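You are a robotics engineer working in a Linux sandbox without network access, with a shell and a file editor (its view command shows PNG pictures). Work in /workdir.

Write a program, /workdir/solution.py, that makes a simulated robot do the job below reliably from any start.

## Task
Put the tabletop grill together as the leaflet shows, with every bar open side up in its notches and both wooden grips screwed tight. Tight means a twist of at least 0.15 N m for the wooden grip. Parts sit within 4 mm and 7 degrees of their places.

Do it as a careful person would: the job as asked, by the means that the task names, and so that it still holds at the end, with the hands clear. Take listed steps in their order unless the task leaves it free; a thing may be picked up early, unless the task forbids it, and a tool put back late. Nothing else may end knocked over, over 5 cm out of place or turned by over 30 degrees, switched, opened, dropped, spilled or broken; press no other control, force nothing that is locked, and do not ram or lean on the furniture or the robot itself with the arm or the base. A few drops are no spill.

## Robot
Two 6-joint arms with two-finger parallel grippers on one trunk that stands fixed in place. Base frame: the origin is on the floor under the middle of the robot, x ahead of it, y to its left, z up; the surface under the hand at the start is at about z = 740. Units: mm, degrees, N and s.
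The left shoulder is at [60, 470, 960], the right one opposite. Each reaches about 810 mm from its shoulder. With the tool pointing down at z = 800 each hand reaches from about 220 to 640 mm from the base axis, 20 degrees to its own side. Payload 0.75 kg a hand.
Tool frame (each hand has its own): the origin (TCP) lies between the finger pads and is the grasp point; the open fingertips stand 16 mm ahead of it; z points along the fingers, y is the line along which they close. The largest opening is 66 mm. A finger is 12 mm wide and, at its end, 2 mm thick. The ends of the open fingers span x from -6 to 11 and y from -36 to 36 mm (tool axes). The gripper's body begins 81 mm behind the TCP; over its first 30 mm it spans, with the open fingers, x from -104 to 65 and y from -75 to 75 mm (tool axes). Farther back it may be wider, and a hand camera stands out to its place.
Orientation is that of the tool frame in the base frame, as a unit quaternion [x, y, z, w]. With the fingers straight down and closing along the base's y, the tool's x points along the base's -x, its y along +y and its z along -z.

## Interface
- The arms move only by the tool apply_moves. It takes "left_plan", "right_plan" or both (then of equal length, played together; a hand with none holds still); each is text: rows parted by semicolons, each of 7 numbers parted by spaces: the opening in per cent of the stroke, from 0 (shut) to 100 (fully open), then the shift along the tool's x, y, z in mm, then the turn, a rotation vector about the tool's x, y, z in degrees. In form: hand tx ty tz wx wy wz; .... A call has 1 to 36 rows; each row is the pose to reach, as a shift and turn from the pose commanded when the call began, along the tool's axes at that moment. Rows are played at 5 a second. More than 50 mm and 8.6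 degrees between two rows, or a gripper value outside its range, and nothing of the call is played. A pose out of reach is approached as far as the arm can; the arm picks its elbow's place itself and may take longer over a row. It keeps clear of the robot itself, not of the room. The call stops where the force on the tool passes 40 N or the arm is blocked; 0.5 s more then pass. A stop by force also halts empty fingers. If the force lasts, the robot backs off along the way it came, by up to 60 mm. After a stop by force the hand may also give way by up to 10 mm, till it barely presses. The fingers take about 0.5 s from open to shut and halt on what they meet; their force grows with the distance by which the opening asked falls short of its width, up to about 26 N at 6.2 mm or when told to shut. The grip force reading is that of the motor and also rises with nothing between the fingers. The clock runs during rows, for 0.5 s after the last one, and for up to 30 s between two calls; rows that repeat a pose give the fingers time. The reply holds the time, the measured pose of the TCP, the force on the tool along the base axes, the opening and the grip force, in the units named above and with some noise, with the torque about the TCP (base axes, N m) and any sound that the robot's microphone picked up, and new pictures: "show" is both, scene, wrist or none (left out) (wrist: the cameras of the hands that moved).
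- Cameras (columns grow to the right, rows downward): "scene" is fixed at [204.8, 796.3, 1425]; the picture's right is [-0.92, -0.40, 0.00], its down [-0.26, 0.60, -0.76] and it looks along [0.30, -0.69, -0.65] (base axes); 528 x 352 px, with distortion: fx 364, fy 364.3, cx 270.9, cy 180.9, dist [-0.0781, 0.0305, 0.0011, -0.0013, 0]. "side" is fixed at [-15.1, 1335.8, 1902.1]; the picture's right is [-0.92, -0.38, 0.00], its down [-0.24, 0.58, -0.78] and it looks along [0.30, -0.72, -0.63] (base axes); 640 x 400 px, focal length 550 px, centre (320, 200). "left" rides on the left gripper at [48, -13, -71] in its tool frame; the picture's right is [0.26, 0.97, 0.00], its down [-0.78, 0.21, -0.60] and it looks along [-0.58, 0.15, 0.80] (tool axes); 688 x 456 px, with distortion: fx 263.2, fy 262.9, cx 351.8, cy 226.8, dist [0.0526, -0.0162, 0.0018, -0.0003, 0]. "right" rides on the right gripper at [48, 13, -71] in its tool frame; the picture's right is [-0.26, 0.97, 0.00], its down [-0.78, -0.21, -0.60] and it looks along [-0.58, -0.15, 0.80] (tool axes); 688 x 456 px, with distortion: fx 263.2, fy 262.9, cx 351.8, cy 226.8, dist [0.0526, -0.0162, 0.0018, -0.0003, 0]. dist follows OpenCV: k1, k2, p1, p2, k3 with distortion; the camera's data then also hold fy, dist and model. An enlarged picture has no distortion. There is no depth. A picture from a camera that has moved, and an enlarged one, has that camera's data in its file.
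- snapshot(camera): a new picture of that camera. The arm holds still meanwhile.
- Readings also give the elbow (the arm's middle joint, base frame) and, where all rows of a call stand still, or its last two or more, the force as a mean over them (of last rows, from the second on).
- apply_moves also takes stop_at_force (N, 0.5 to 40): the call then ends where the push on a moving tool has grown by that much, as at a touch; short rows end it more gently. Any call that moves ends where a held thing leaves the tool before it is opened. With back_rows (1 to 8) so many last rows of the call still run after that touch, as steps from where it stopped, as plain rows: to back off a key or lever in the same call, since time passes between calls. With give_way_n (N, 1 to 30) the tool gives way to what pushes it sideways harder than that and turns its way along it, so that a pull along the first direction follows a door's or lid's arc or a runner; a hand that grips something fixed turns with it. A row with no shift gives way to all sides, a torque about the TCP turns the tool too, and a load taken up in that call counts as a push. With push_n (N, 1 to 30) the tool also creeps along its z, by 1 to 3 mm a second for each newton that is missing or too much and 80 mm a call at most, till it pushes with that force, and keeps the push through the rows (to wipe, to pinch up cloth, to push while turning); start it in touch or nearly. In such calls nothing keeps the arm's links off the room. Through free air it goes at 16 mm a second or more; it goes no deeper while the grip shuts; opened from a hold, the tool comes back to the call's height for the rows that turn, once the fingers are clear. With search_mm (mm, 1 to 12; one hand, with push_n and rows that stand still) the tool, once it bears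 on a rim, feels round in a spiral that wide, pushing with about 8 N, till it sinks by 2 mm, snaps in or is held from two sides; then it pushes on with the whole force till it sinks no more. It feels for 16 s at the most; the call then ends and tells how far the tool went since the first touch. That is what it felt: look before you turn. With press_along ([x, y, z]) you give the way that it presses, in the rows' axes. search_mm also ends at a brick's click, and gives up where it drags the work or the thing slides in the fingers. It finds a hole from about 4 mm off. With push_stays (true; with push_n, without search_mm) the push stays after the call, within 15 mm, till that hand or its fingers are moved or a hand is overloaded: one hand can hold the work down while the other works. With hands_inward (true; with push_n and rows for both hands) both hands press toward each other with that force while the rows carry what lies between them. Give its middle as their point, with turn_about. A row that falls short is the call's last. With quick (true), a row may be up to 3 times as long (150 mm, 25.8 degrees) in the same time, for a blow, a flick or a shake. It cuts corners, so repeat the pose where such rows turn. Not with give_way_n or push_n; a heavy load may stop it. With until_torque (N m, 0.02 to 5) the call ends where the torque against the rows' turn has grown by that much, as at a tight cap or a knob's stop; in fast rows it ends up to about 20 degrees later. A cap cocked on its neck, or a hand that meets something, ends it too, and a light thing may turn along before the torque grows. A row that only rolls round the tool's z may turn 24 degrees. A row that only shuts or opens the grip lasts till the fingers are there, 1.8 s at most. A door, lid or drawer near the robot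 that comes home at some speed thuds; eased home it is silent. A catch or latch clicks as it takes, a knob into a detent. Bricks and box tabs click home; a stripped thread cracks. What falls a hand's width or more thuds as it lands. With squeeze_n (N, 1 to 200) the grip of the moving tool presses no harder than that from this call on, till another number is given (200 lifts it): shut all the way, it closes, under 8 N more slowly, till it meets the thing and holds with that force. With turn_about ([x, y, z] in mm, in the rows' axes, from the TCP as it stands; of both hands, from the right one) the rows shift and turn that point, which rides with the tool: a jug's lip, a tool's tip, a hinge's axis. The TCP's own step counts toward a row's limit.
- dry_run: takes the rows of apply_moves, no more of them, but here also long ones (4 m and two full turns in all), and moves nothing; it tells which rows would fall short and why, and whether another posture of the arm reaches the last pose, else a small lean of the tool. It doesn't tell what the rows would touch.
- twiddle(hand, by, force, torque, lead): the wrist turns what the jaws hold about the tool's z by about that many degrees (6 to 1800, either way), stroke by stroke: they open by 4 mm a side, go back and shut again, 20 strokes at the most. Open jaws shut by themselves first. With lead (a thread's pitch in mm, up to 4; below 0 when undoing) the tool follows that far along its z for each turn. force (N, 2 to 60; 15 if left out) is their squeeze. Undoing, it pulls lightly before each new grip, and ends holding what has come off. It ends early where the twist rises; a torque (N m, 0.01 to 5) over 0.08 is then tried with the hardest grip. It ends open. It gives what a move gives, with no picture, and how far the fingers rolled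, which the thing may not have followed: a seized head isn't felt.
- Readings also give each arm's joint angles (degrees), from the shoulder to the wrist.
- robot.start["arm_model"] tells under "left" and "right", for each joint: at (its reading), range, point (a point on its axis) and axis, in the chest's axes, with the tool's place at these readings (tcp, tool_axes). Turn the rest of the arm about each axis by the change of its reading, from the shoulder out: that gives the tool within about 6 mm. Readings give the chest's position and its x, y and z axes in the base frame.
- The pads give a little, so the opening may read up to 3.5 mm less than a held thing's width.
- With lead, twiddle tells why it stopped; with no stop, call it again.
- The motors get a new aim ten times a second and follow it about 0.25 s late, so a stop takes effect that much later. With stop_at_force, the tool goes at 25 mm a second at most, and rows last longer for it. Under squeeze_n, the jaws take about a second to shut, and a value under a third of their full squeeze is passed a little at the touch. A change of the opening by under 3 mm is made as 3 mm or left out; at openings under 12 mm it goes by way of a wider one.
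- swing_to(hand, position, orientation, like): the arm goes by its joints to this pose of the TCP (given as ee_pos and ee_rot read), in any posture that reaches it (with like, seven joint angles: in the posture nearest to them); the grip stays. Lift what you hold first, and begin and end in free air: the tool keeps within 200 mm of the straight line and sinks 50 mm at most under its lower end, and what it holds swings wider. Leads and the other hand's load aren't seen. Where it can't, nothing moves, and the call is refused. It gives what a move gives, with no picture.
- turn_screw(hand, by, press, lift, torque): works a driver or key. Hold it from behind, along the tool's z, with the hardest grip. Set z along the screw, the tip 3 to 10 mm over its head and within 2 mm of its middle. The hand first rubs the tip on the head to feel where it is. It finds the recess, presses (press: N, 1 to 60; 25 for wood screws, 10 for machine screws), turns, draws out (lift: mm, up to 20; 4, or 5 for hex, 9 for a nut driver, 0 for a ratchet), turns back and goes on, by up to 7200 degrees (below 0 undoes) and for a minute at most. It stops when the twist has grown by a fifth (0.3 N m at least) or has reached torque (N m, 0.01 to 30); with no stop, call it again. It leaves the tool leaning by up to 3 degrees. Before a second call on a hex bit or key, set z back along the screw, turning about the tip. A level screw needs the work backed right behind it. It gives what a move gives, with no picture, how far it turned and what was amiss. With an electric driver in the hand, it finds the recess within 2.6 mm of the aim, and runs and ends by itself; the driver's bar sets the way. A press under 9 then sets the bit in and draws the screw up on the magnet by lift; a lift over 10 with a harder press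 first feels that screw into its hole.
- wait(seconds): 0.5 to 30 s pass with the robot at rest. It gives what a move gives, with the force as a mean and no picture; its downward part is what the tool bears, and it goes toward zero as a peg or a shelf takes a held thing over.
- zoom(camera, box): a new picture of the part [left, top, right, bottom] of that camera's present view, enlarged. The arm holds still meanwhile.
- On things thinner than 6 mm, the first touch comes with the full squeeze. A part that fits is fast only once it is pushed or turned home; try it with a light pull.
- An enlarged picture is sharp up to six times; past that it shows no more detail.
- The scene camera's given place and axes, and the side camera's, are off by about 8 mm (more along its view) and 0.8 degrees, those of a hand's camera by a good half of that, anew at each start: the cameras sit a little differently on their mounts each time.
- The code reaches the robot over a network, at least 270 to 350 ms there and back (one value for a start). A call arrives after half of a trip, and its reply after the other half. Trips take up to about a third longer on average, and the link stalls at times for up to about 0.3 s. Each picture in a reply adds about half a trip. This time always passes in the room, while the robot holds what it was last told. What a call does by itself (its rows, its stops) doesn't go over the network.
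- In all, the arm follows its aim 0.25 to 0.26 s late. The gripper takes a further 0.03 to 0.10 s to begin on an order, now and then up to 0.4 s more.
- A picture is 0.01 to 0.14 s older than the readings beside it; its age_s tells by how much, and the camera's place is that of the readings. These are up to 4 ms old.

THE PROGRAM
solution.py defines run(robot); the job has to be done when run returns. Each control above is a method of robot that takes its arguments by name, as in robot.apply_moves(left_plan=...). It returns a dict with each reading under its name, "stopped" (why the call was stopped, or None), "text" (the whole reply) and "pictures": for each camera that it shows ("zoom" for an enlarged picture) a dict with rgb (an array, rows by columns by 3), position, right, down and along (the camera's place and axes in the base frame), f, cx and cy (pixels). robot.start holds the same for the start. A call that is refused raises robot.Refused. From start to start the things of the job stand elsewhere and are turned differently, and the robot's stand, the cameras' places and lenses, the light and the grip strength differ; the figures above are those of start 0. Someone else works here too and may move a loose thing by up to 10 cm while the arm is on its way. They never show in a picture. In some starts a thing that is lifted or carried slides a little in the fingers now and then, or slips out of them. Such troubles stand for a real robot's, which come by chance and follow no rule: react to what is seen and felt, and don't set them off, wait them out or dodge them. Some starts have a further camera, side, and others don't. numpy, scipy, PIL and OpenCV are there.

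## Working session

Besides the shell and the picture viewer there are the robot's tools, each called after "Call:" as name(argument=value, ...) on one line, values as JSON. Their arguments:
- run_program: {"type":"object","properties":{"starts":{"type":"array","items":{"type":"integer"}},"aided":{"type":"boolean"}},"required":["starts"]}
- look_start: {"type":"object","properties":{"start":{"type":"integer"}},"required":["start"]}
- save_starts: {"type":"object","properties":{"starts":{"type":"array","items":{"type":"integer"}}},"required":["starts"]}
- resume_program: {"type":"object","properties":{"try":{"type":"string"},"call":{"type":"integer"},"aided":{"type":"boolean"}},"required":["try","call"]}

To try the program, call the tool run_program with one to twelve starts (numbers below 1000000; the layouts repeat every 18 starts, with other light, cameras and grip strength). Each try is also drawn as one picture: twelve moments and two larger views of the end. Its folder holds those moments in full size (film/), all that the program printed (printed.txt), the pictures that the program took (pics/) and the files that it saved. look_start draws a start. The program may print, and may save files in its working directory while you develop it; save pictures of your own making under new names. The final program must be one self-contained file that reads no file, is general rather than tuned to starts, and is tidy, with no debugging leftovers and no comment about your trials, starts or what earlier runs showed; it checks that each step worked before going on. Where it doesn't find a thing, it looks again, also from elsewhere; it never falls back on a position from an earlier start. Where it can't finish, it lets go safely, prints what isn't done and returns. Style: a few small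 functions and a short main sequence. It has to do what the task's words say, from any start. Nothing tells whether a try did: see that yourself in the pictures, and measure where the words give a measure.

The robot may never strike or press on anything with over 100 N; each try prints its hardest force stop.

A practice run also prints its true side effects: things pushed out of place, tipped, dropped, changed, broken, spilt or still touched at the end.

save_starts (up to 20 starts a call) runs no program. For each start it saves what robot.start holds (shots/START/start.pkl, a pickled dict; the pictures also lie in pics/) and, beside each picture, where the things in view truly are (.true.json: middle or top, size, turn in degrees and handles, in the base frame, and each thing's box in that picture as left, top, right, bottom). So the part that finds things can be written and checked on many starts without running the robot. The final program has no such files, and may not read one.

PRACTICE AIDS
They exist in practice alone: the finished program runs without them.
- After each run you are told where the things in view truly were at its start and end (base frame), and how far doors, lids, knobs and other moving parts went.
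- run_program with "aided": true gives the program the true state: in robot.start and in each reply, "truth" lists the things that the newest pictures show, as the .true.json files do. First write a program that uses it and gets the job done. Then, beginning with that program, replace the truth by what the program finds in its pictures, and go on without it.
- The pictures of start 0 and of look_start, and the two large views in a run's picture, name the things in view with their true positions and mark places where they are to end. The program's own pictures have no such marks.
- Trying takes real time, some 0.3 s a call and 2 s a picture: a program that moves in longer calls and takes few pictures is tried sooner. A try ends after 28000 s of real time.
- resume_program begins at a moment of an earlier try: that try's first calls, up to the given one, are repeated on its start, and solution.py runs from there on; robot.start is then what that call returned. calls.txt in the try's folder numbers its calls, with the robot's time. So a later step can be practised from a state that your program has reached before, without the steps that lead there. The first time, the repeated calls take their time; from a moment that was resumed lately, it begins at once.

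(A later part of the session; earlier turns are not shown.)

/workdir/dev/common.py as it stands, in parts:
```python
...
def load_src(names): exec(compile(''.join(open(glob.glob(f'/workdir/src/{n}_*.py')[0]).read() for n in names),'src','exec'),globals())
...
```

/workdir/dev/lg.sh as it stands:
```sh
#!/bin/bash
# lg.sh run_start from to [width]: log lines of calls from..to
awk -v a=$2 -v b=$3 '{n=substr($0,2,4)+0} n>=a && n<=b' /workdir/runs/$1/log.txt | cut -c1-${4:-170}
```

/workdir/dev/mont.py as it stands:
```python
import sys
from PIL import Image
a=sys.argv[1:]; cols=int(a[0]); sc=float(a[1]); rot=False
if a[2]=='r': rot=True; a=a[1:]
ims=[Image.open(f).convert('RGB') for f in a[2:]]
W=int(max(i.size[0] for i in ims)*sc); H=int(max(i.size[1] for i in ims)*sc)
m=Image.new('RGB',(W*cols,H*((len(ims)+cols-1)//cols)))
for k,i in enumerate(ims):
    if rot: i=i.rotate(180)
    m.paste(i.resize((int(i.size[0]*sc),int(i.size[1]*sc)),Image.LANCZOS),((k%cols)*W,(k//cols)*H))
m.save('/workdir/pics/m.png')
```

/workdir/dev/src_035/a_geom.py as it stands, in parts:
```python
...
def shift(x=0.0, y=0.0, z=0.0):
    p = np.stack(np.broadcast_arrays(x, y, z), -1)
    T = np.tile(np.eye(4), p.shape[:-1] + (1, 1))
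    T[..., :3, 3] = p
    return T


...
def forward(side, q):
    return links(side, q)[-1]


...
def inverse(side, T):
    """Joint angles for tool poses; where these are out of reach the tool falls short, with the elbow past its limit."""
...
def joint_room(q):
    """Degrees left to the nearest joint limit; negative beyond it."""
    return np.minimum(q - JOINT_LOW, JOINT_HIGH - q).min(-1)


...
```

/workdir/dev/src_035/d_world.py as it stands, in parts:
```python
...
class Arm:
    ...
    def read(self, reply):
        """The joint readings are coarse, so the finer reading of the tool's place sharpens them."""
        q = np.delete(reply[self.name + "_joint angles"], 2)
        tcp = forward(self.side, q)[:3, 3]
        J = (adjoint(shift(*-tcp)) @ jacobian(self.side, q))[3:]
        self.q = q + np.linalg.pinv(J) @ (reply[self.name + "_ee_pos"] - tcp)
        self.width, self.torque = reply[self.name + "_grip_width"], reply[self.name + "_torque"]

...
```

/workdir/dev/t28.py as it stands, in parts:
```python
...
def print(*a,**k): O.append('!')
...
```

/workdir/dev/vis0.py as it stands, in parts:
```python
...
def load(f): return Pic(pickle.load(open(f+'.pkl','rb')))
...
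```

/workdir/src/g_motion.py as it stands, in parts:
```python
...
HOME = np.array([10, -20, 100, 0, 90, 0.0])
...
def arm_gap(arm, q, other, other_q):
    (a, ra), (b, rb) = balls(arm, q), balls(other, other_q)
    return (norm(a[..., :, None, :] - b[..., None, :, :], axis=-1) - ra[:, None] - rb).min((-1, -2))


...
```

```bash
cd /workdir; dev/lg.sh 035_start154 1085 1389 175 | grep -av "  see \|    held\|  hunt\|text app\|    move\|nudge\|route"
```

```text
[1085  2139]   roll left -49->-46 tcp [ 0.24 -1.13 52.62] w 26.2 T 0.27 F [1.1, -0.7, 0.6]
[1086  2140]   roll left -46->-42 tcp [ 0.14 -1.12 52.62] w 26.2 T 0.38 F [-5.4, 3.5, -0.7]
[1087  2141]   roll left -42->-38 tcp [ 0.13 -1.12 52.62] w 26.2 T 0.37 F [-4.6, 1.9, 0.2]
[1087  2141] SCREWED True
[1094  2149] relocated grip16 c=[437.6 231.9 788.2] yaw=-89.3 tilt=0.9 seat0 [ 0.31  0.82 -0.29 -0.57 -1.15  4.15]
[1094  2149] PUT grip16 c=[437.6 231.9 788.2] yaw=-89.3 tilt=0.9 seat0 [ 0.31  0.82 -0.29 -0.57 -1.15  4.15]
[1106  2168] STOPPED apply_moves stopped in row 2 (left hand): the torque grew by the amount asked; the commanded pose is now the measured one
[1106  2168]   roll left 58->60 tcp [-1.34 -0.27 55.54] w 26.0 T -0.23 F [-1.4, 2.7, -2.1]
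[1107  2169]   roll left 60->61 tcp [-1.47 -0.12 55.69] w 26.0 T 0.22 F [4.9, -2.2, 2.7]
[1108  2170]   roll left 61->65 tcp [-1.66  0.   55.71] w 26.2 T 0.25 F [1.3, 0.7, -0.4]
[1109  2171]   roll left 65->69 tcp [-1.86  0.11 55.71] w 26.2 T 0.35 F [0.7, -1.2, -1.4]
[1110  2172]   roll left 69->73 tcp [-1.95  0.22 55.72] w 26.2 T 0.4 F [-3.1, 2.7, -1.6]
[1110  2172] SCREWED True
[1117  2180] relocated grip16 c=[438.6 233.3 789.4] yaw=-88.1 tilt=1.8 seat0 [-0.17 -1.76  0.89 -0.76 -0.37  5.32]
[1117  2180] PUT grip16 c=[438.6 233.3 789.4] yaw=-88.1 tilt=1.8 seat0 [-0.17 -1.76  0.89 -0.76 -0.37  5.32]
[1131  2200] STOPPED apply_moves stopped in row 2 (left hand): the torque grew by the amount asked; the commanded pose is now the measured one
[1131  2200]   roll left 44->46 tcp [-5.06 -1.76 57.17] w 25.5 T -0.15 F [-4.2, 3.9, 0.6]
[1132  2200]   roll left 46->48 tcp [-5.56 -1.55 57.16] w 25.3 T 0.2 F [-1.0, 2.7, 5.1]
[1133  2202]   roll left 48->53 tcp [-6.58 -1.14 56.95] w 24.9 T 0.11 F [-2.9, 4.7, 4.8]
[1134  2202]   roll left 53->57 tcp [-7.37 -0.82 57.06] w 24.1 T 0.17 F [-2.6, 4.5, 4.8]
[1135  2204]   roll left 57->62 tcp [-9.9  -0.32 56.79] w 22.0 T 0.06 F [-2.4, 7.5, 3.7]
[1135  2204] TROUBLE the fingers have slid off the wooden grip
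[1136  2205] STOPPED apply_moves stopped in row 1 (left hand): the held thing left the tool; the commanded pose is now the measured one
[1136  2205] TROUBLE stopped in row 1 (left hand): the held thing left the tool; the commanded pose is now the measured one
[1156  2237] STOPPED apply_moves stopped in row 3 (left hand): the torque grew by the amount asked; the commanded pose is now the measured one
[1156  2237]   roll left 44->59 tcp [-2.65 -0.14 58.89] w 26.2 T -0.17 F [-2.3, 2.2, 0.2]
[1157  2238]   roll left 59->62 tcp [-2.78  0.02 58.95] w 25.8 T 0.21 F [3.5, -0.4, -0.7]
[1158  2239]   roll left 62->66 tcp [-3.38  0.26 58.97] w 25.8 T 0.2 F [-4.7, 3.8, 0.0]
[1159  2240]   roll left 66->69 tcp [-4.38  0.58 58.87] w 25.8 T 0.27 F [-3.4, 3.0, 0.5]
[1160  2241]   roll left 69->74 tcp [-5.49  1.01 58.98] w 25.5 T 0.03 F [3.8, 0.9, 3.6]
[1162  2245]   roll left 74->-160 tcp [-4.2   0.45 58.74] w 34.4 T -0.04 F [0.1, 0.1, -0.6]
[1166  2250] STOPPED apply_moves stopped in row 3 (left hand): the torque grew by the amount asked; the commanded pose is now the measured one
[1166  2250]   roll left -162->-160 tcp [ 0.54  0.1  52.92] w 26.4 T -0.21 F [-0.4, 1.0, -0.9]
[1167  2251]   roll left -160->-158 tcp [ 0.62  0.33 52.86] w 26.2 T 0.35 F [4.1, -3.3, 2.3]
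[1168  2252]   roll left -158->-154 tcp [ 0.72  0.33 52.86] w 26.2 T 0.35 F [5.4, -2.7, 2.9]
[1169  2253]   roll left -154->-150 tcp [ 0.93  0.22 52.66] w 26.2 T 0.31 F [-0.8, 0.7, 0.4]
[1170  2254]   roll left -150->-146 tcp [ 0.82  0.13 52.65] w 26.2 T 0.31 F [-0.6, -0.8, 0.0]
[1170  2254] SCREWED True
[1177  2262] relocated grip16 c=[439.6 230.6 788.5] yaw=-88.3 tilt=1.0 seat0 [-0.57 -0.91  0.72  1.57  0.39  4.43]
[1177  2262] PUT grip16 c=[439.6 230.6 788.5] yaw=-88.3 tilt=1.0 seat0 [-0.57 -0.91  0.72  1.57  0.39  4.43]
[1190  2285] STOPPED apply_moves stopped in row 2 (left hand): the torque grew by the amount asked; the commanded pose is now the measured one
[1190  2285]   roll left 58->60 tcp [-1.51  0.08 56.35] w 26.2 T -0.29 F [-1.4, 0.8, -0.4]
[1191  2286]   roll left 60->62 tcp [-1.64  0.22 56.39] w 26.0 T 0.25 F [1.2, -1.2, -1.1]
[1192  2287]   roll left 62->66 tcp [-1.73  0.23 56.4 ] w 26.2 T 0.3 F [-0.2, 1.0, -0.6]
[1193  2288]   roll left 66->70 tcp [-1.92  0.35 56.42] w 26.2 T 0.38 F [-0.4, 0.7, -0.9]
[1194  2289]   roll left 70->73 tcp [-2.03  0.45 56.41] w 26.2 T 0.37 F [0.6, 0.0, -2.3]
[1194  2289] SCREWED True
[1201  2297] relocated grip16 c=[438.7 233.3 789.4] yaw=-88.1 tilt=2.4 seat0 [-0.22 -2.39  0.92 -0.54 -0.25  5.31]
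[1201  2297] PUT grip16 c=[438.7 233.3 789.4] yaw=-88.1 tilt=2.4 seat0 [-0.22 -2.39  0.92 -0.54 -0.25  5.31]
[1215  2319] STOPPED apply_moves stopped in row 2 (left hand): the torque grew by the amount asked; the commanded pose is now the measured one
[1215  2319]   roll left 58->59 tcp [-1.96 -0.53 55.9 ] w 26.0 T -0.17 F [-2.8, 1.6, -0.2]
[1216  2320]   roll left 59->61 tcp [-2.2  -0.39 55.93] w 26.2 T 0.34 F [2.7, -1.9, 2.2]
[1217  2321]   roll left 61->65 tcp [-3.37  0.18 55.88] w 26.0 T 0.3 F [-0.8, 1.6, 1.4]
[1218  2322]   roll left 65->69 tcp [-4.21  0.28 55.76] w 26.0 T 0.32 F [-3.3, 3.7, 0.0]
[1219  2324]   roll left 69->74 tcp [-4.98  0.92 55.69] w 25.6 T 0.05 F [4.3, 1.4, 2.9]
[1219  2324] SCREWED True
[1226  2332] relocated grip16 c=[438.6 233.1 789.1] yaw=-87.3 tilt=2.6 seat0 [-0.24 -2.58  1.64 -0.26 -0.38  5.07]
[1226  2332] PUT grip16 c=[438.6 233.1 789.1] yaw=-87.3 tilt=2.6 seat0 [-0.24 -2.58  1.64 -0.26 -0.38  5.07]
[1238  2349] STOPPED apply_moves stopped in row 2 (left hand): the torque grew by the amount asked; the commanded pose is now the measured one
[1238  2349]   roll left 44->46 tcp [-4.57 -1.22 57.08] w 25.6 T -0.11 F [-3.4, 3.3, 1.3]
[1239  2350]   roll left 46->48 tcp [-5.08 -1.02 57.07] w 25.5 T 0.23 F [-1.1, 1.3, 6.1]
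[1240  2351]   roll left 48->51 tcp [-5.7  -1.29 56.98] w 25.5 T 0.37 F [-3.5, 3.9, 3.6]
[1241  2352]   roll left 51->56 tcp [-7.1  -0.54 56.89] w 24.3 T 0.11 F [-1.5, 3.7, 4.5]
[1242  2353]   roll left 56->60 tcp [-8.1  -0.31 56.91] w 23.8 T 0.03 F [-4.1, 8.4, 1.3]
[1244  2358]   roll left 60->-160 tcp [-5.17 -0.44 57.96] w 34.0 T -0.05 F [0.1, -2.3, 0.0]
[1248  2362] STOPPED apply_moves stopped in row 3 (left hand): the torque grew by the amount asked; the commanded pose is now the measured one
[1248  2362]   roll left -162->-159 tcp [ 1.41  0.73 53.1 ] w 26.4 T -0.19 F [-0.9, 0.9, -0.4]
[1249  2363]   roll left -159->-158 tcp [ 1.36  0.66 53.03] w 26.2 T 0.35 F [3.1, -4.1, 2.1]
[1250  2364]   roll left -158->-154 tcp [ 1.35  0.56 53.03] w 26.2 T 0.4 F [-0.6, 0.1, -1.3]
[1251  2365]   roll left -154->-150 tcp [ 1.35  0.56 53.03] w 26.2 T 0.33 F [-0.9, 0.2, 0.5]
[1252  2366]   roll left -150->-146 tcp [ 1.35  0.47 53.03] w 26.2 T 0.32 F [2.4, -2.1, 1.2]
[1252  2366] SCREWED True
[1259  2374] relocated grip16 c=[439.2 230.  787. ] yaw=-86.9 tilt=3.4 seat0 [-0.2  -3.44  2.1   3.25  0.17  2.97]
[1259  2374] PUT grip16 c=[439.2 230.  787. ] yaw=-86.9 tilt=3.4 seat0 [-0.2  -3.44  2.1   3.25  0.17  2.97]
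[1271  2396] STOPPED apply_moves stopped in row 2 (left hand): the torque grew by the amount asked; the commanded pose is now the measured one
[1271  2396]   roll left 59->60 tcp [-1.73 -0.38 54.64] w 26.2 T -0.17 F [-2.2, 2.2, 0.3]
[1272  2397]   roll left 60->62 tcp [-1.66 -0.24 54.69] w 26.0 T 0.4 F [-3.4, 1.6, -0.2]
[1273  2398]   roll left 62->66 tcp [-1.55 -0.14 54.79] w 26.2 T 0.23 F [1.9, -0.9, 1.2]
[1274  2399]   roll left 66->70 tcp [-1.54 -0.05 54.79] w 26.2 T 0.18 F [1.2, 0.1, 0.8]
[1275  2400]   roll left 70->74 tcp [-1.65  0.06 54.79] w 26.2 T 0.32 F [-3.5, 2.9, -1.6]
[1275  2400] SCREWED True
[1282  2408] relocated grip16 c=[438.7 233.1 788.9] yaw=-86.8 tilt=2.7 seat0 [-0.19 -2.74  2.18 -0.18 -0.32  4.87]
[1282  2408] PUT grip16 c=[438.7 233.1 788.9] yaw=-86.8 tilt=2.7 seat0 [-0.19 -2.74  2.18 -0.18 -0.32  4.87]
[1296  2428] STOPPED apply_moves stopped in row 2 (left hand): the torque grew by the amount asked; the commanded pose is now the measured one
[1296  2428]   roll left 42->45 tcp [-5.25 -1.65 56.99] w 25.5 T -0.24 F [-2.6, 3.9, 3.2]
[1297  2429]   roll left 45->47 tcp [-5.69 -1.67 57.05] w 25.3 T 0.19 F [-3.2, 3.1, 0.7]
[1298  2430]   roll left 47->51 tcp [-6.87 -1.39 56.71] w 24.7 T 0.06 F [1.3, 2.6, 4.7]
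[1299  2431]   roll left 51->55 tcp [-7.37 -1.18 56.81] w 24.1 T 0.07 F [-1.4, 3.8, 4.6]
[1300  2432]   roll left 55->60 tcp [-11.22  -0.54  56.25] w 20.5 T 0.08 F [-5.6, 12.5, 4.6]
[1300  2432] TROUBLE the fingers have slid off the wooden grip
[1301  2433] STOPPED apply_moves stopped in row 1 (left hand): the held thing left the tool; the commanded pose is now the measured one
[1301  2433] TROUBLE stopped in row 1 (left hand): the held thing left the tool; the commanded pose is now the measured one
[1319  2463] STOPPED apply_moves stopped in row 2 (left hand): the torque grew by the amount asked; the commanded pose is now the measured one
[1319  2463]   roll left 43->45 tcp [-5.01 -1.55 57.42] w 25.5 T -0.16 F [-4.3, 3.2, 0.6]
[1320  2464]   roll left 45->47 tcp [-5.53 -1.46 57.4 ] w 25.3 T 0.19 F [-1.0, 1.7, 4.3]
[1321  2465]   roll left 47->52 tcp [-6.65 -1.13 57.4 ] w 24.9 T 0.06 F [-3.5, 4.6, 4.2]
[1322  2466]   roll left 52->56 tcp [-7.51 -0.78 56.85] w 24.1 T 0.16 F [-3.6, 5.2, 4.4]
[1323  2467]   roll left 56->60 tcp [-9.33 -0.39 56.99] w 22.6 T 0.02 F [-3.0, 7.9, 1.0]
[1323  2467] TROUBLE the fingers have slid off the wooden grip
[1324  2468] STOPPED apply_moves stopped in row 1 (left hand): the held thing left the tool; the commanded pose is now the measured one
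[1324  2468] TROUBLE stopped in row 1 (left hand): the held thing left the tool; the commanded pose is now the measured one
[1340  2500] STOPPED apply_moves stopped in row 2 (left hand): the torque grew by the amount asked; the commanded pose is now the measured one
[1340  2500]   roll left 43->45 tcp [-4.53 -1.33 58.41] w 25.5 T -0.19 F [-1.6, 4.0, 2.7]
[1341  2501]   roll left 45->47 tcp [-5.04 -1.34 58.29] w 25.5 T 0.16 F [3.9, -0.6, 6.6]
[1342  2502]   roll left 47->50 tcp [-5.54 -1.32 58.1 ] w 25.5 T 0.33 F [-0.9, 1.3, 4.9]
[1343  2503]   roll left 50->56 tcp [-6.66 -0.98 58.22] w 24.3 T 0.1 F [-4.4, 5.5, 2.1]
[1344  2504]   roll left 56->59 tcp [-7.35 -0.28 58.12] w 23.9 T 0.19 F [-2.1, 5.8, 3.5]
[1344  2504] SCREWED True
[1351  2512] relocated grip16 c=[438.  233.4 790.6] yaw=-86.8 tilt=3.1 seat0 [ 0.57 -3.08  2.22 -0.34 -0.65  6.55]
[1351  2512] PUT grip16 c=[438.  233.4 790.6] yaw=-86.8 tilt=3.1 seat0 [ 0.57 -3.08  2.22 -0.34 -0.65  6.55]
[1368  2541] STOPPED apply_moves stopped in row 2 (left hand): the torque grew by the amount asked; the commanded pose is now the measured one
[1368  2541]   roll left 57->59 tcp [-2.68 -0.1  56.05] w 26.2 T -0.24 F [1.5, -0.7, 1.8]
[1369  2542]   roll left 59->60 tcp [-2.82 -0.14 56.  ] w 26.0 T 0.38 F [-0.4, 0.4, 0.0]
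[1370  2543]   roll left 60->64 tcp [-3.68  0.43 55.96] w 25.8 T 0.18 F [4.9, -2.2, 3.3]
[1371  2544]   roll left 64->68 tcp [-4.52  0.69 56.11] w 25.8 T 0.31 F [-3.4, 4.3, -0.5]
[1372  2545]   roll left 68->73 tcp [-5.48  1.53 56.05] w 25.3 T 0.14 F [6.0, 0.1, 3.9]
[1372  2545] SCREWED True
[1379  2554] relocated grip16 c=[438.6 233.2 789.2] yaw=-86.4 tilt=2.2 seat0 [-0.17 -2.16  2.64 -0.47 -0.32  5.1 ]
[1379  2554] PUT grip16 c=[438.6 233.2 789.2] yaw=-86.4 tilt=2.2 seat0 [-0.17 -2.16  2.64 -0.47 -0.32  5.1 ]
[1379  2554] INSPECT
[1389  2577] END firebox0 c=[441.9  63.7 787.6] yaw=-89.0 tilt=0.1
[1389  2577] END board1 c=[ 550.  -255.6  749.7] yaw=3.4 tilt=0.0
[1389  2577] END rack2 c=[602.7 421.6 750.9] yaw=173.5 tilt=0.0
[1389  2577] END pan3 c=[458.3  65.6 808.3] yaw=-89.2 tilt=0.2 seat0 [ 0.14 -0.02 -0.21 -1.54 -0.95 -0.53]
[1389  2577] END cup4 c=[363.6  63.3 776.2] yaw=15.8 tilt=0.2 seat0 [-0.14 -0.   -0.24  0.44  0.84  0.22]
[1389  2577] END gutter5 c=[371.2  63.  826.8] yaw=91.1 tilt=0.7 seat0 [-0.67 -0.09  0.09  0.55  0.54  0.22]
[1389  2577] END bearer6 c=[509.2  65.3 830.8] yaw=-88.9 tilt=0.3 seat0 [-0.32  0.08  0.07 -0.43 -0.23  0.19]
[1389  2577] END bearer7 c=[409.6  63.7 830.9] yaw=91.0 tilt=0.2 seat1 [ 0.21 -0.12 -0.05  0.59 -0.19  0.34]
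[1389  2577] END bar8 c=[461.3 -25.5 846.3] yaw=0.9 tilt=0.1 seat6 [ 0.07 -0.03 -0.14  0.38  0.46 -0.37]
[1389  2577] END bar9 c=[459.2 124.6 846. ] yaw=0.9 tilt=0.8 seat1 [ 0.84  0.01 -0.1   0.95  0.61 -0.75]
[1389  2577] END bar10 c=[459.1 155.2 846.2] yaw=-179.2 tilt=2.6 seat0 [-2.59  0.03 -0.19 -1.4  -1.42 -0.47]
[1389  2577] END bar11 c=[461.5   4.7 846.2] yaw=0.9 tilt=0.4 seat5 [ 0.33 -0.03 -0.13  1.19  0.62 -0.46]
[1389  2577] END bar12 c=[458.8  94.7 846.1] yaw=0.9 tilt=0.9 seat2 [ 0.86 -0.09 -0.08  0.04  0.8  -0.61]
[1389  2577] END bar13 c=[459.   34.8 846. ] yaw=0.8 tilt=2.8 seat4 [ 2.82  0.01 -0.16 -0.85  1.1  -0.65]
[1389  2577] END bar14 c=[460.3  64.9 846.1] yaw=0.9 tilt=2.8 seat3 [ 2.79 -0.06 -0.1   1.01  1.2  -0.58]
[1389  2577] END grip15 c=[ 445.2 -104.7  784.7] yaw=91.2 tilt=0.3 seat1 [-0.25  0.07  0.16 -0.51 -0.43  0.69]
[1389  2577] END grip16 c=[438.6 232.  786.4] yaw=-85.6 tilt=0.7 seat0 [-0.53 -0.54  3.35  0.   -0.54  2.33]
[1389  2577] left trim [ 0.02  0.17 -0.07  0.09 -0.04 -0.08]
[1389  2577] right trim [-0.    0.14  0.03 -0.03  0.01 -0.16]
[1389  2577] cpu 404.398868834
```

```bash
cd /workdir; sed -n 60,132p src/a_geom.py; cat dev/mkresume.py
```

```text
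def carry(T, points):
    return points @ np.swapaxes(T[..., :3, :3], -1, -2) + T[..., None, :3, 3]


def unit(v):
    return v / (norm(v, axis=-1, keepdims=True) + 1e-12)


def heading(T):
    return np.degrees(np.arctan2(T[..., 1, 0], T[..., 0, 0]))


def batches(rows):
    return np.array_split(rows, 1 + len(rows) // 300)


def grid(*axes):
    return [a.ravel() for a in np.meshgrid(*axes, indexing="ij")]


UPPER_ARM, FOREARM, HAND = np.array([59.55, 0, 300]), 300.0, 199.74
JOINT_LOW = np.array([-100, -95, 31, -168, 12, -170])
JOINT_HIGH = np.array([100, 69, 165, 168, 122, 170])


def shoulder(side):
    """side is 1 for the right arm and -1 for the left one."""
    return np.array([60, -470 * side, 960.0])


def links(side, q):
    """The frames after each of the six joints; the last one is the tool."""
    q = np.moveaxis(q, -1, 0)
    steps = [shift(*shoulder(side)) @ turn("z", side * q[0]), turn("y", q[1]), shift(*UPPER_ARM) @ turn("y", q[2]),
             shift(z=FOREARM) @ turn("z", side * q[3]), turn("y", q[4]), shift(z=HAND) @ turn("z", side * q[5])]
    return list(itertools.accumulate(steps, np.matmul))


def forward(side, q):
    return links(side, q)[-1]


def jacobian(side, q):
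    """Columns: the step in base axes that one degree of each joint makes."""
    axes = zip(links(side, q), (2, 1, 1, 2, 1, 2))
    return np.column_stack([adjoint(T)[:, k] * (side if k == 2 else 1) for T, k in axes])


def inverse(side, T):
    """Joint angles for tool poses; where these are out of reach the tool falls short, with the elbow past its limit."""
    x, y, z = np.moveaxis(T[..., :3, 3] - HAND * T[..., :3, 2] - shoulder(side), -1, 0)
    upper, crook = norm(UPPER_ARM), np.degrees(np.arctan2(UPPER_ARM[0], UPPER_ARM[2]))
    bend = np.arccos(np.clip((x * x + y * y + z * z - upper ** 2 - FOREARM ** 2) / (2 * upper * FOREARM), -1, 0.96))
    waist = np.degrees(np.arctan2(y, x))
    lean = np.degrees(np.arctan2(np.hypot(x, y), z) - np.arctan2(FOREARM * np.sin(bend), upper + FOREARM * np.cos(bend)))
    W = turn("y", -lean - bend / DEG) @ turn("z", -waist) @ T
    wrist = np.degrees([side * np.arctan2(W[..., 1, 2], W[..., 0, 2]), np.arccos(np.clip(W[..., 2, 2], -1, 1)),
                        side * np.arctan2(W[..., 2, 1], -W[..., 2, 0])])
    return np.stack([side * waist, lean - crook, bend / DEG + crook, *wrist], -1)


def joint_room(q):
    """Degrees left to the nearest joint limit; negative beyond it."""
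    return np.minimum(q - JOINT_LOW, JOINT_HIGH - q).min(-1)


def camera_mount(side):
    quaternion = (0.19172, 0.24915, -0.75234, -0.5789) if side > 0 else (0.24915, 0.19172, -0.5789, -0.75234)
    return frame([*Rotation.from_quat(quaternion).as_rotvec() / DEG, 48.2, 12.6 * side, -70.8])


# mkresume.py RUN call: writes dev/resume.py, which takes up the job with the state that the log had at that call
import re,sys
L=open(f'/workdir/runs/{sys.argv[1]}/log.txt').read().splitlines(); n=int(sys.argv[2]); S={}; tight=set(); last=None
for l in L:
    m=re.match(r'\[\s*(\d+)\s+\d+\] (FOUND|relocated|PUT|pick|VERIFY|verified True|SCREWED True|DRAGGED)\s*(?:[a-z]+(\d+))?(?: ?c=\[(.*?)\] yaw=(\S+) tilt=(\S+))?',l)
    if not m or int(m[1])>n: continue
    if m[3]: last=int(m[3])
    if m[2]=='SCREWED True': tight.add(last)
    if m[4]: S[last]=([float(v) for v in m[4].split()],float(m[5]),float(m[6]) if m[2]!='pick' else 99)
E={a:[float(v) for v in next(m[1] for l in L for m in [re.search(r'\] '+a+r' \[(.*)\]',l)] if m).split()] for a in('left','right')}
edge=float(next(l for l in L if '] edge ' in l).split()[-1])
open('/workdir/dev/resume.py','w').write(f'''

def _run(robot):
    start = dict(robot.wait(seconds=0.5)); start["pictures"] = {{a: robot.snapshot(camera=a)["pictures"][a] for a in ("left", "right")}}
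    arms = [Arm(name, start) for name in ("left", "right")]
    kinds = [BOX, PARTS_BOARD._replace(shape=BOARD, tint=ANY_COLOUR), BAR_RACK._replace(shape=RACK, tint=ANY_COLOUR)] + [kind for kind in LEAFLET_ORDER for _ in kind.seats]
    w = World(robot, arms, [Thing(kind) for kind in kinds]); STATE["world"] = w; STATE["t"] = 0; LIMIT[0] = start["time"] + 1200
    for a in arms:
        a.errors = np.array({E}[a.name]); w.doubt[a.slot, a.slot] = a.first_doubt() * 0.03
    for i, (c, yaw, tilt) in {S}.items():
        t = w.things[i]; t.last = tuple(c[:2]); t.tight = i in {sorted(tight)}
        if tilt < 10: w.put(t, shift(*c) @ turn("z", yaw) @ shift(*-t.shape.middle), SEATED if t.kind.grasps else (.02, .02, .5, 2, 2, .05))
    c = np.concatenate([carry(b.pose, b.shape.corners)[:, :2] for b in w.things[:3]]); w.table = np.concatenate([c, c * (0, 1) + ({edge}, 0)]); w.barriers = leaflet_room(w.box)
    for a in arms: swing(w, a, HOME)
    inspect(w)
    for stage in range(len(LEAFLET_ORDER)):
        if missing(w, LEAFLET_ORDER[:stage + 1]): assemble(w, LEAFLET_ORDER[:stage + 1])
    retire(w)
''')
```

```bash
cd /workdir; dev/lg.sh 035_start154 1088 1104 300 | grep -a "see \|hunt\|reloc"; ls runs/035_start154/v109* runs/035_start154/v111*; python3 dev/mont.py 2 1 runs/035_start154/v1092.jpg runs/035_start154/v1094.jpg runs/035_start154/v1115.jpg runs/035_start154/v1117.jpg; for r in runs/035_start*; do grep -a -A9 "SCREWED True" $r/log.txt | grep -a "PUT grip" | head -2 | sed "s|^|${r: -3} |" | cut -c1-150; done
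```

```text
[1094  2149]   see 1092 left f275 firebox0:158/0.72/0.2 rack2:178/0.66/0.3 pan3:55/0.78/0.2 bearer7:42/0.90/0.4 bar9!:82/0.37/0.3 bar10:89/0.67/0.1
[1094  2149]   see 1094 right f1182 bearer7:42/0.62/2.4 bar8:54/0.78/1.7 grip15:98/0.62/0.6
[1094  2149]   hunt grip16 2 c=[437.6 231.9 788.2] yaw=-89.3 tilt=0.9 seat0 [ 0.31  0.82 -0.29 -0.57 -1.15  4.15]
[1094  2149] relocated grip16 c=[437.6 231.9 788.2] yaw=-89.3 tilt=0.9 seat0 [ 0.31  0.82 -0.29 -0.57 -1.15  4.15]
[1098  2157]   see 1098 left f275 firebox0:299/0.75/0.2 board1:159/0.84/0.3 rack2:94/0.51/0.4 pan3:96/0.66/0.1 gutter5!:83/0.52/0.2 bearer6:38/0.76/0.1 bearer7:63/0.76/0.3 bar8:248/0.65/0.1 bar9:422/0.99/0.4 bar10:356/0.74/0.1 bar11:248/0.88/0.0 bar12:368/1.00/0.1 bar13:249/0.92/0.1 bar14:250/0.96/0
runs/035_start154/v1092.jpg
runs/035_start154/v1094.jpg
runs/035_start154/v1098.jpg
runs/035_start154/v1115.jpg
runs/035_start154/v1117.jpg
145 [ 742  1423] PUT grip16 c=[408.1 101.3 784.5] yaw=-93.1 tilt=0.5 seat0 [-0.4  -0.32 -0.02 -0.1   0.18  0.4 ]
145 [ 824  1584] PUT grip15 c=[ 388.6 -234.6  784.5] yaw=87.0 tilt=0.3 seat1 [-0.23  0.06  0.05 -0.22  0.91  0.37]
147 [ 864  1650] PUT grip16 c=[ 443.8 -101.   784.1] yaw=89.3 tilt=0.2 seat1 [-0.05 -0.15  0.01  0.28  1.28  0.04]
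147 [ 930  1803] PUT grip15 c=[448.8 235.1 784.3] yaw=-90.7 tilt=0.5 seat0 [-0.31 -0.45  0.01 -0.19 -0.47  0.27]
151 [ 814  1630] PUT grip15 c=[552.7 206.3 784.4] yaw=18.1 tilt=0.6 seat0 [-0.45  0.37  0.05 -0.36  0.78  0.39]
152 [ 696  1395] PUT grip15 c=[420.1 250.6 784.3] yaw=-89.6 tilt=0.3 seat0 [ 0.23 -0.19  0.   -0.63  0.14  0.15]
152 [ 758  1539] PUT grip16 c=[421.9 -85.8 783.9] yaw=90.4 tilt=0.2 seat1 [ 0.18 -0.06  0.01  0.39  0.49 -0.16]
154 [ 959  1868] PUT grip15 c=[ 444.6 -104.4  784.3] yaw=91.0 tilt=0.1 seat1 [-0.06  0.07  0.02 -0.27  0.2   0.22]
154 [1094  2149] PUT grip16 c=[437.6 231.9 788.2] yaw=-89.3 tilt=0.9 seat0 [ 0.31  0.82 -0.29 -0.57 -1.15  4.15]
155 [ 632  1253] PUT grip15 c=[399.  195.3 784.3] yaw=-90.4 tilt=0.5 seat0 [-0.45 -0.25  0.03 -0.46 -0.03  0.26]
155 [ 696  1396] PUT grip16 c=[ 396.5 -141.3  784.3] yaw=89.6 tilt=0.1 seat1 [ 0.12  0.08  0.02 -0.11  0.    0.2 ]
156 [ 978  1831] PUT grip16 c=[549.6 205.8 787.8] yaw=23.3 tilt=1.9 seat0 [ 1.2   1.43 -0.38 -0.35  0.51  3.8 ]
156 [1001  1872] PUT grip16 c=[549.7 206.2 784.4] yaw=23.6 tilt=0.5 seat0 [ 0.07  0.46 -0.01  0.37  0.38  0.41]
160 [ 735  1434] PUT grip16 c=[419.1 201.3 784.3] yaw=-88.1 tilt=0.3 seat0 [-0.16 -0.3   0.04 -0.49 -0.19  0.21]
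160 [ 802  1581] PUT grip15 c=[ 429.6 -135.3  784.3] yaw=91.8 tilt=0.3 seat1 [ 0.12 -0.31 -0.02  0.01  0.52  0.21]
161 [ 755  1508] PUT grip16 c=[339.6 -32.2 784.4] yaw=88.7 tilt=0.1 seat1 [ 0.14 -0.04  0.    0.18  0.31  0.23]
161 [ 826  1677] PUT grip15 c=[347.  303.9 784.2] yaw=-91.3 tilt=0.4 seat0 [-0.33 -0.2   0.01 -0.24 -0.46  0.18]
```

View /workdir/pics/m.png

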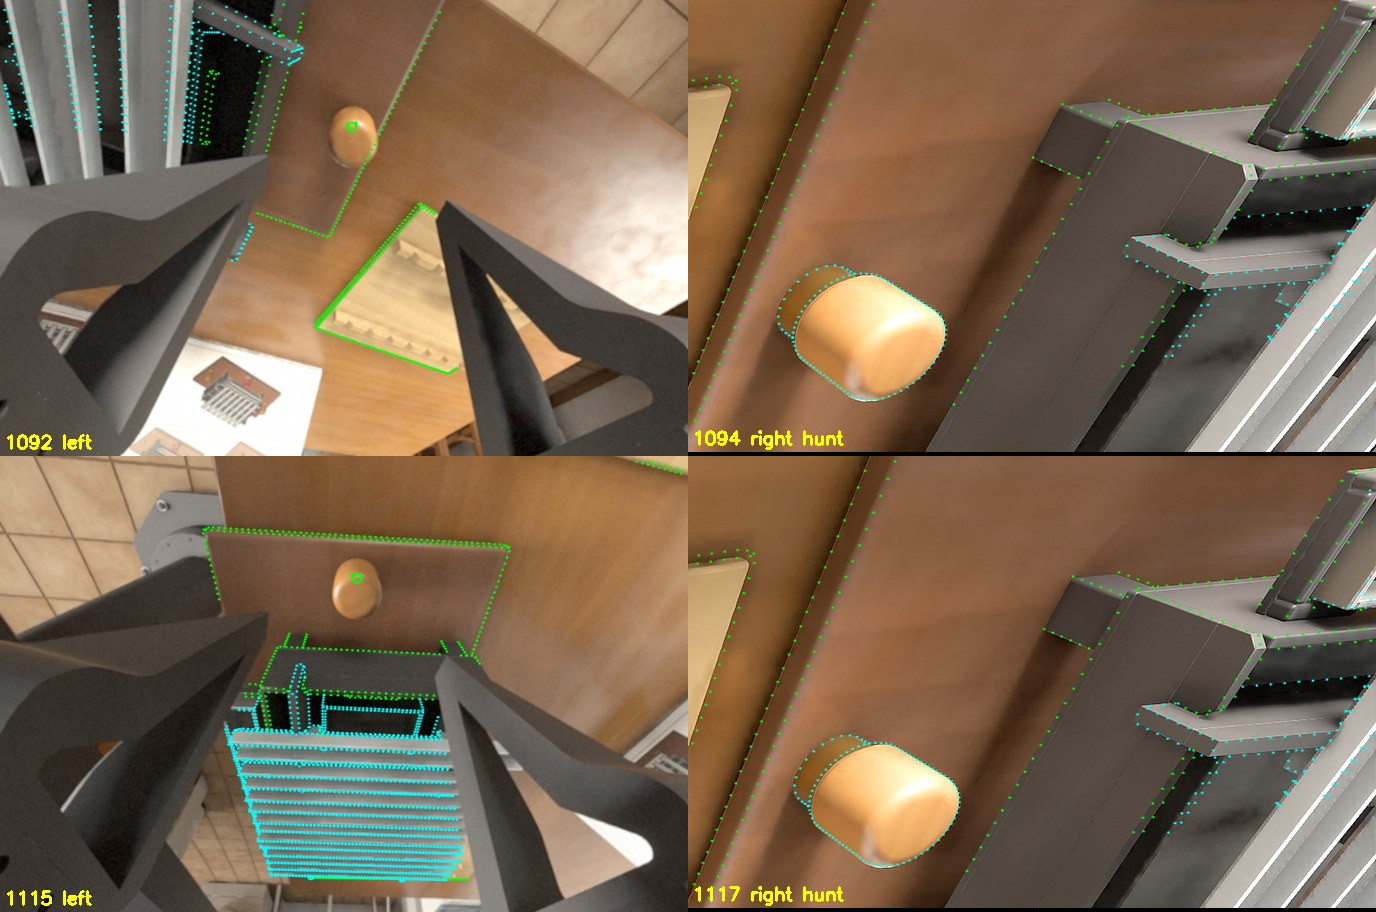

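```bash
cd /workdir; cat > /tmp/dl.py <<'E'
exec(open('/workdir/dev/common.py').read())
load_src('abcdefghijkl')
np.set_printoptions(precision=1, suppress=True, linewidth=200)
class A:
    def __init__(s,side): s.side=side; s.held=None
L,R=A(-1),A(1)
M=pickle.load(open('/workdir/runs/035_start151/moves.pkl','rb')); last={}
for m in M: last[m[0]]=m[5]
print(last, forward(-1,last['left'])[:3,3], forward(-1,last['left'])[:3,2], forward(1,last['right'])[:3,3])
p=np.linspace(last['left'],HOME,30); print(arm_gap(L,p,R,last['right']))
for up in (25,50,80,120,170,230,300):
    T=forward(-1,last['left']); rise=inverse(-1,shift(z=np.linspace(0,up,8))@T); p=np.concatenate([rise,np.linspace(rise[-1],HOME,30)])
    print(up, arm_gap(L,p,R,last['right']).min(), joint_room(p).min())
for d in (10,20,40):
    a=last['left'].copy(); a[0]-=d; p=np.concatenate([np.linspace(last['left'],a,8),np.linspace(a,HOME,30)]); print('waist',d,arm_gap(L,p,R,last['right']).min())
# all homeward paths in the runs
for run in sorted(glob.glob('/workdir/runs/03[035]_start*')):
    last={}; out=[]
    for name,q0,path,sense,aim,q,held,onward in pickle.load(open(run+'/moves.pkl','rb')):
        o='left' if name=='right' else 'right'
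        if o in last and len(path)>2:
            a,b=(L,R) if name=='left' else (R,L)
            g=arm_gap(a,np.concatenate([[q0],path]),b,last[o])
            if g.min()<0: out.append(f"{'H' if np.allclose(path[-1],HOME) else ''}{g[0]:.0f}>{g.min():.0f}")
        last[name]=q
    print(run[-12:],' '.join(out))
E
python3 /tmp/dl.py
```

```text
{'left': array([ 93.5,  51.4,  42. , -35.6,  99.8, 136.3]), 'right': array([65.5, 45.2, 65.8,  3.4, 68.4, -0.6])} [142.  -63.6 925.4] [ 0.6  0.2 -0.8] [273.1  23.2 822.1]
[ 37.2   9.3 -17.3 -40.6 -57.5 -71.2 -80.  -96.3 -87.5 -65.2 -40.9 -16.4   5.7  28.6  51.4  73.8  95.7 116.8 134.4 151.7 168.5 184.8 200.4 215.4 229.7 243.3 256.1 268.2 279.4 289.8]
25 -83.67368309928933 6.484768198006407
50 -79.31182168378426 0.19157277203294498
80 -63.79097293680347 -3.512524748648378
120 -38.67958636816735 -3.512524748648378
170 -8.48537871088962 -3.512524748648378
230 14.770164029143956 -3.512524748648378
300 15.602133217993924 -3.512524748648378
waist 10 -108.05549467347018
waist 20 -98.38302712255717
waist 40 -83.57521340158314
030_start108 
030_start111 
030_start112 
030_start114 
030_start115 
030_start117 
030_start122 
030_start123 
033_start126 
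033_start128 
033_start129 H-11>-11
033_start130 
033_start132 
033_start133 
033_start135 
033_start139 
033_start140 
033_start141 16>-15 H-16>-16
035_start145 
035_start147 49>-16 -20>-30 -29>-31 H-25>-25
035_start149 
035_start151 
035_start152 
035_start154 
035_start155 
035_start156 
035_start160 16>-5 H-5>-5
035_start161 
```

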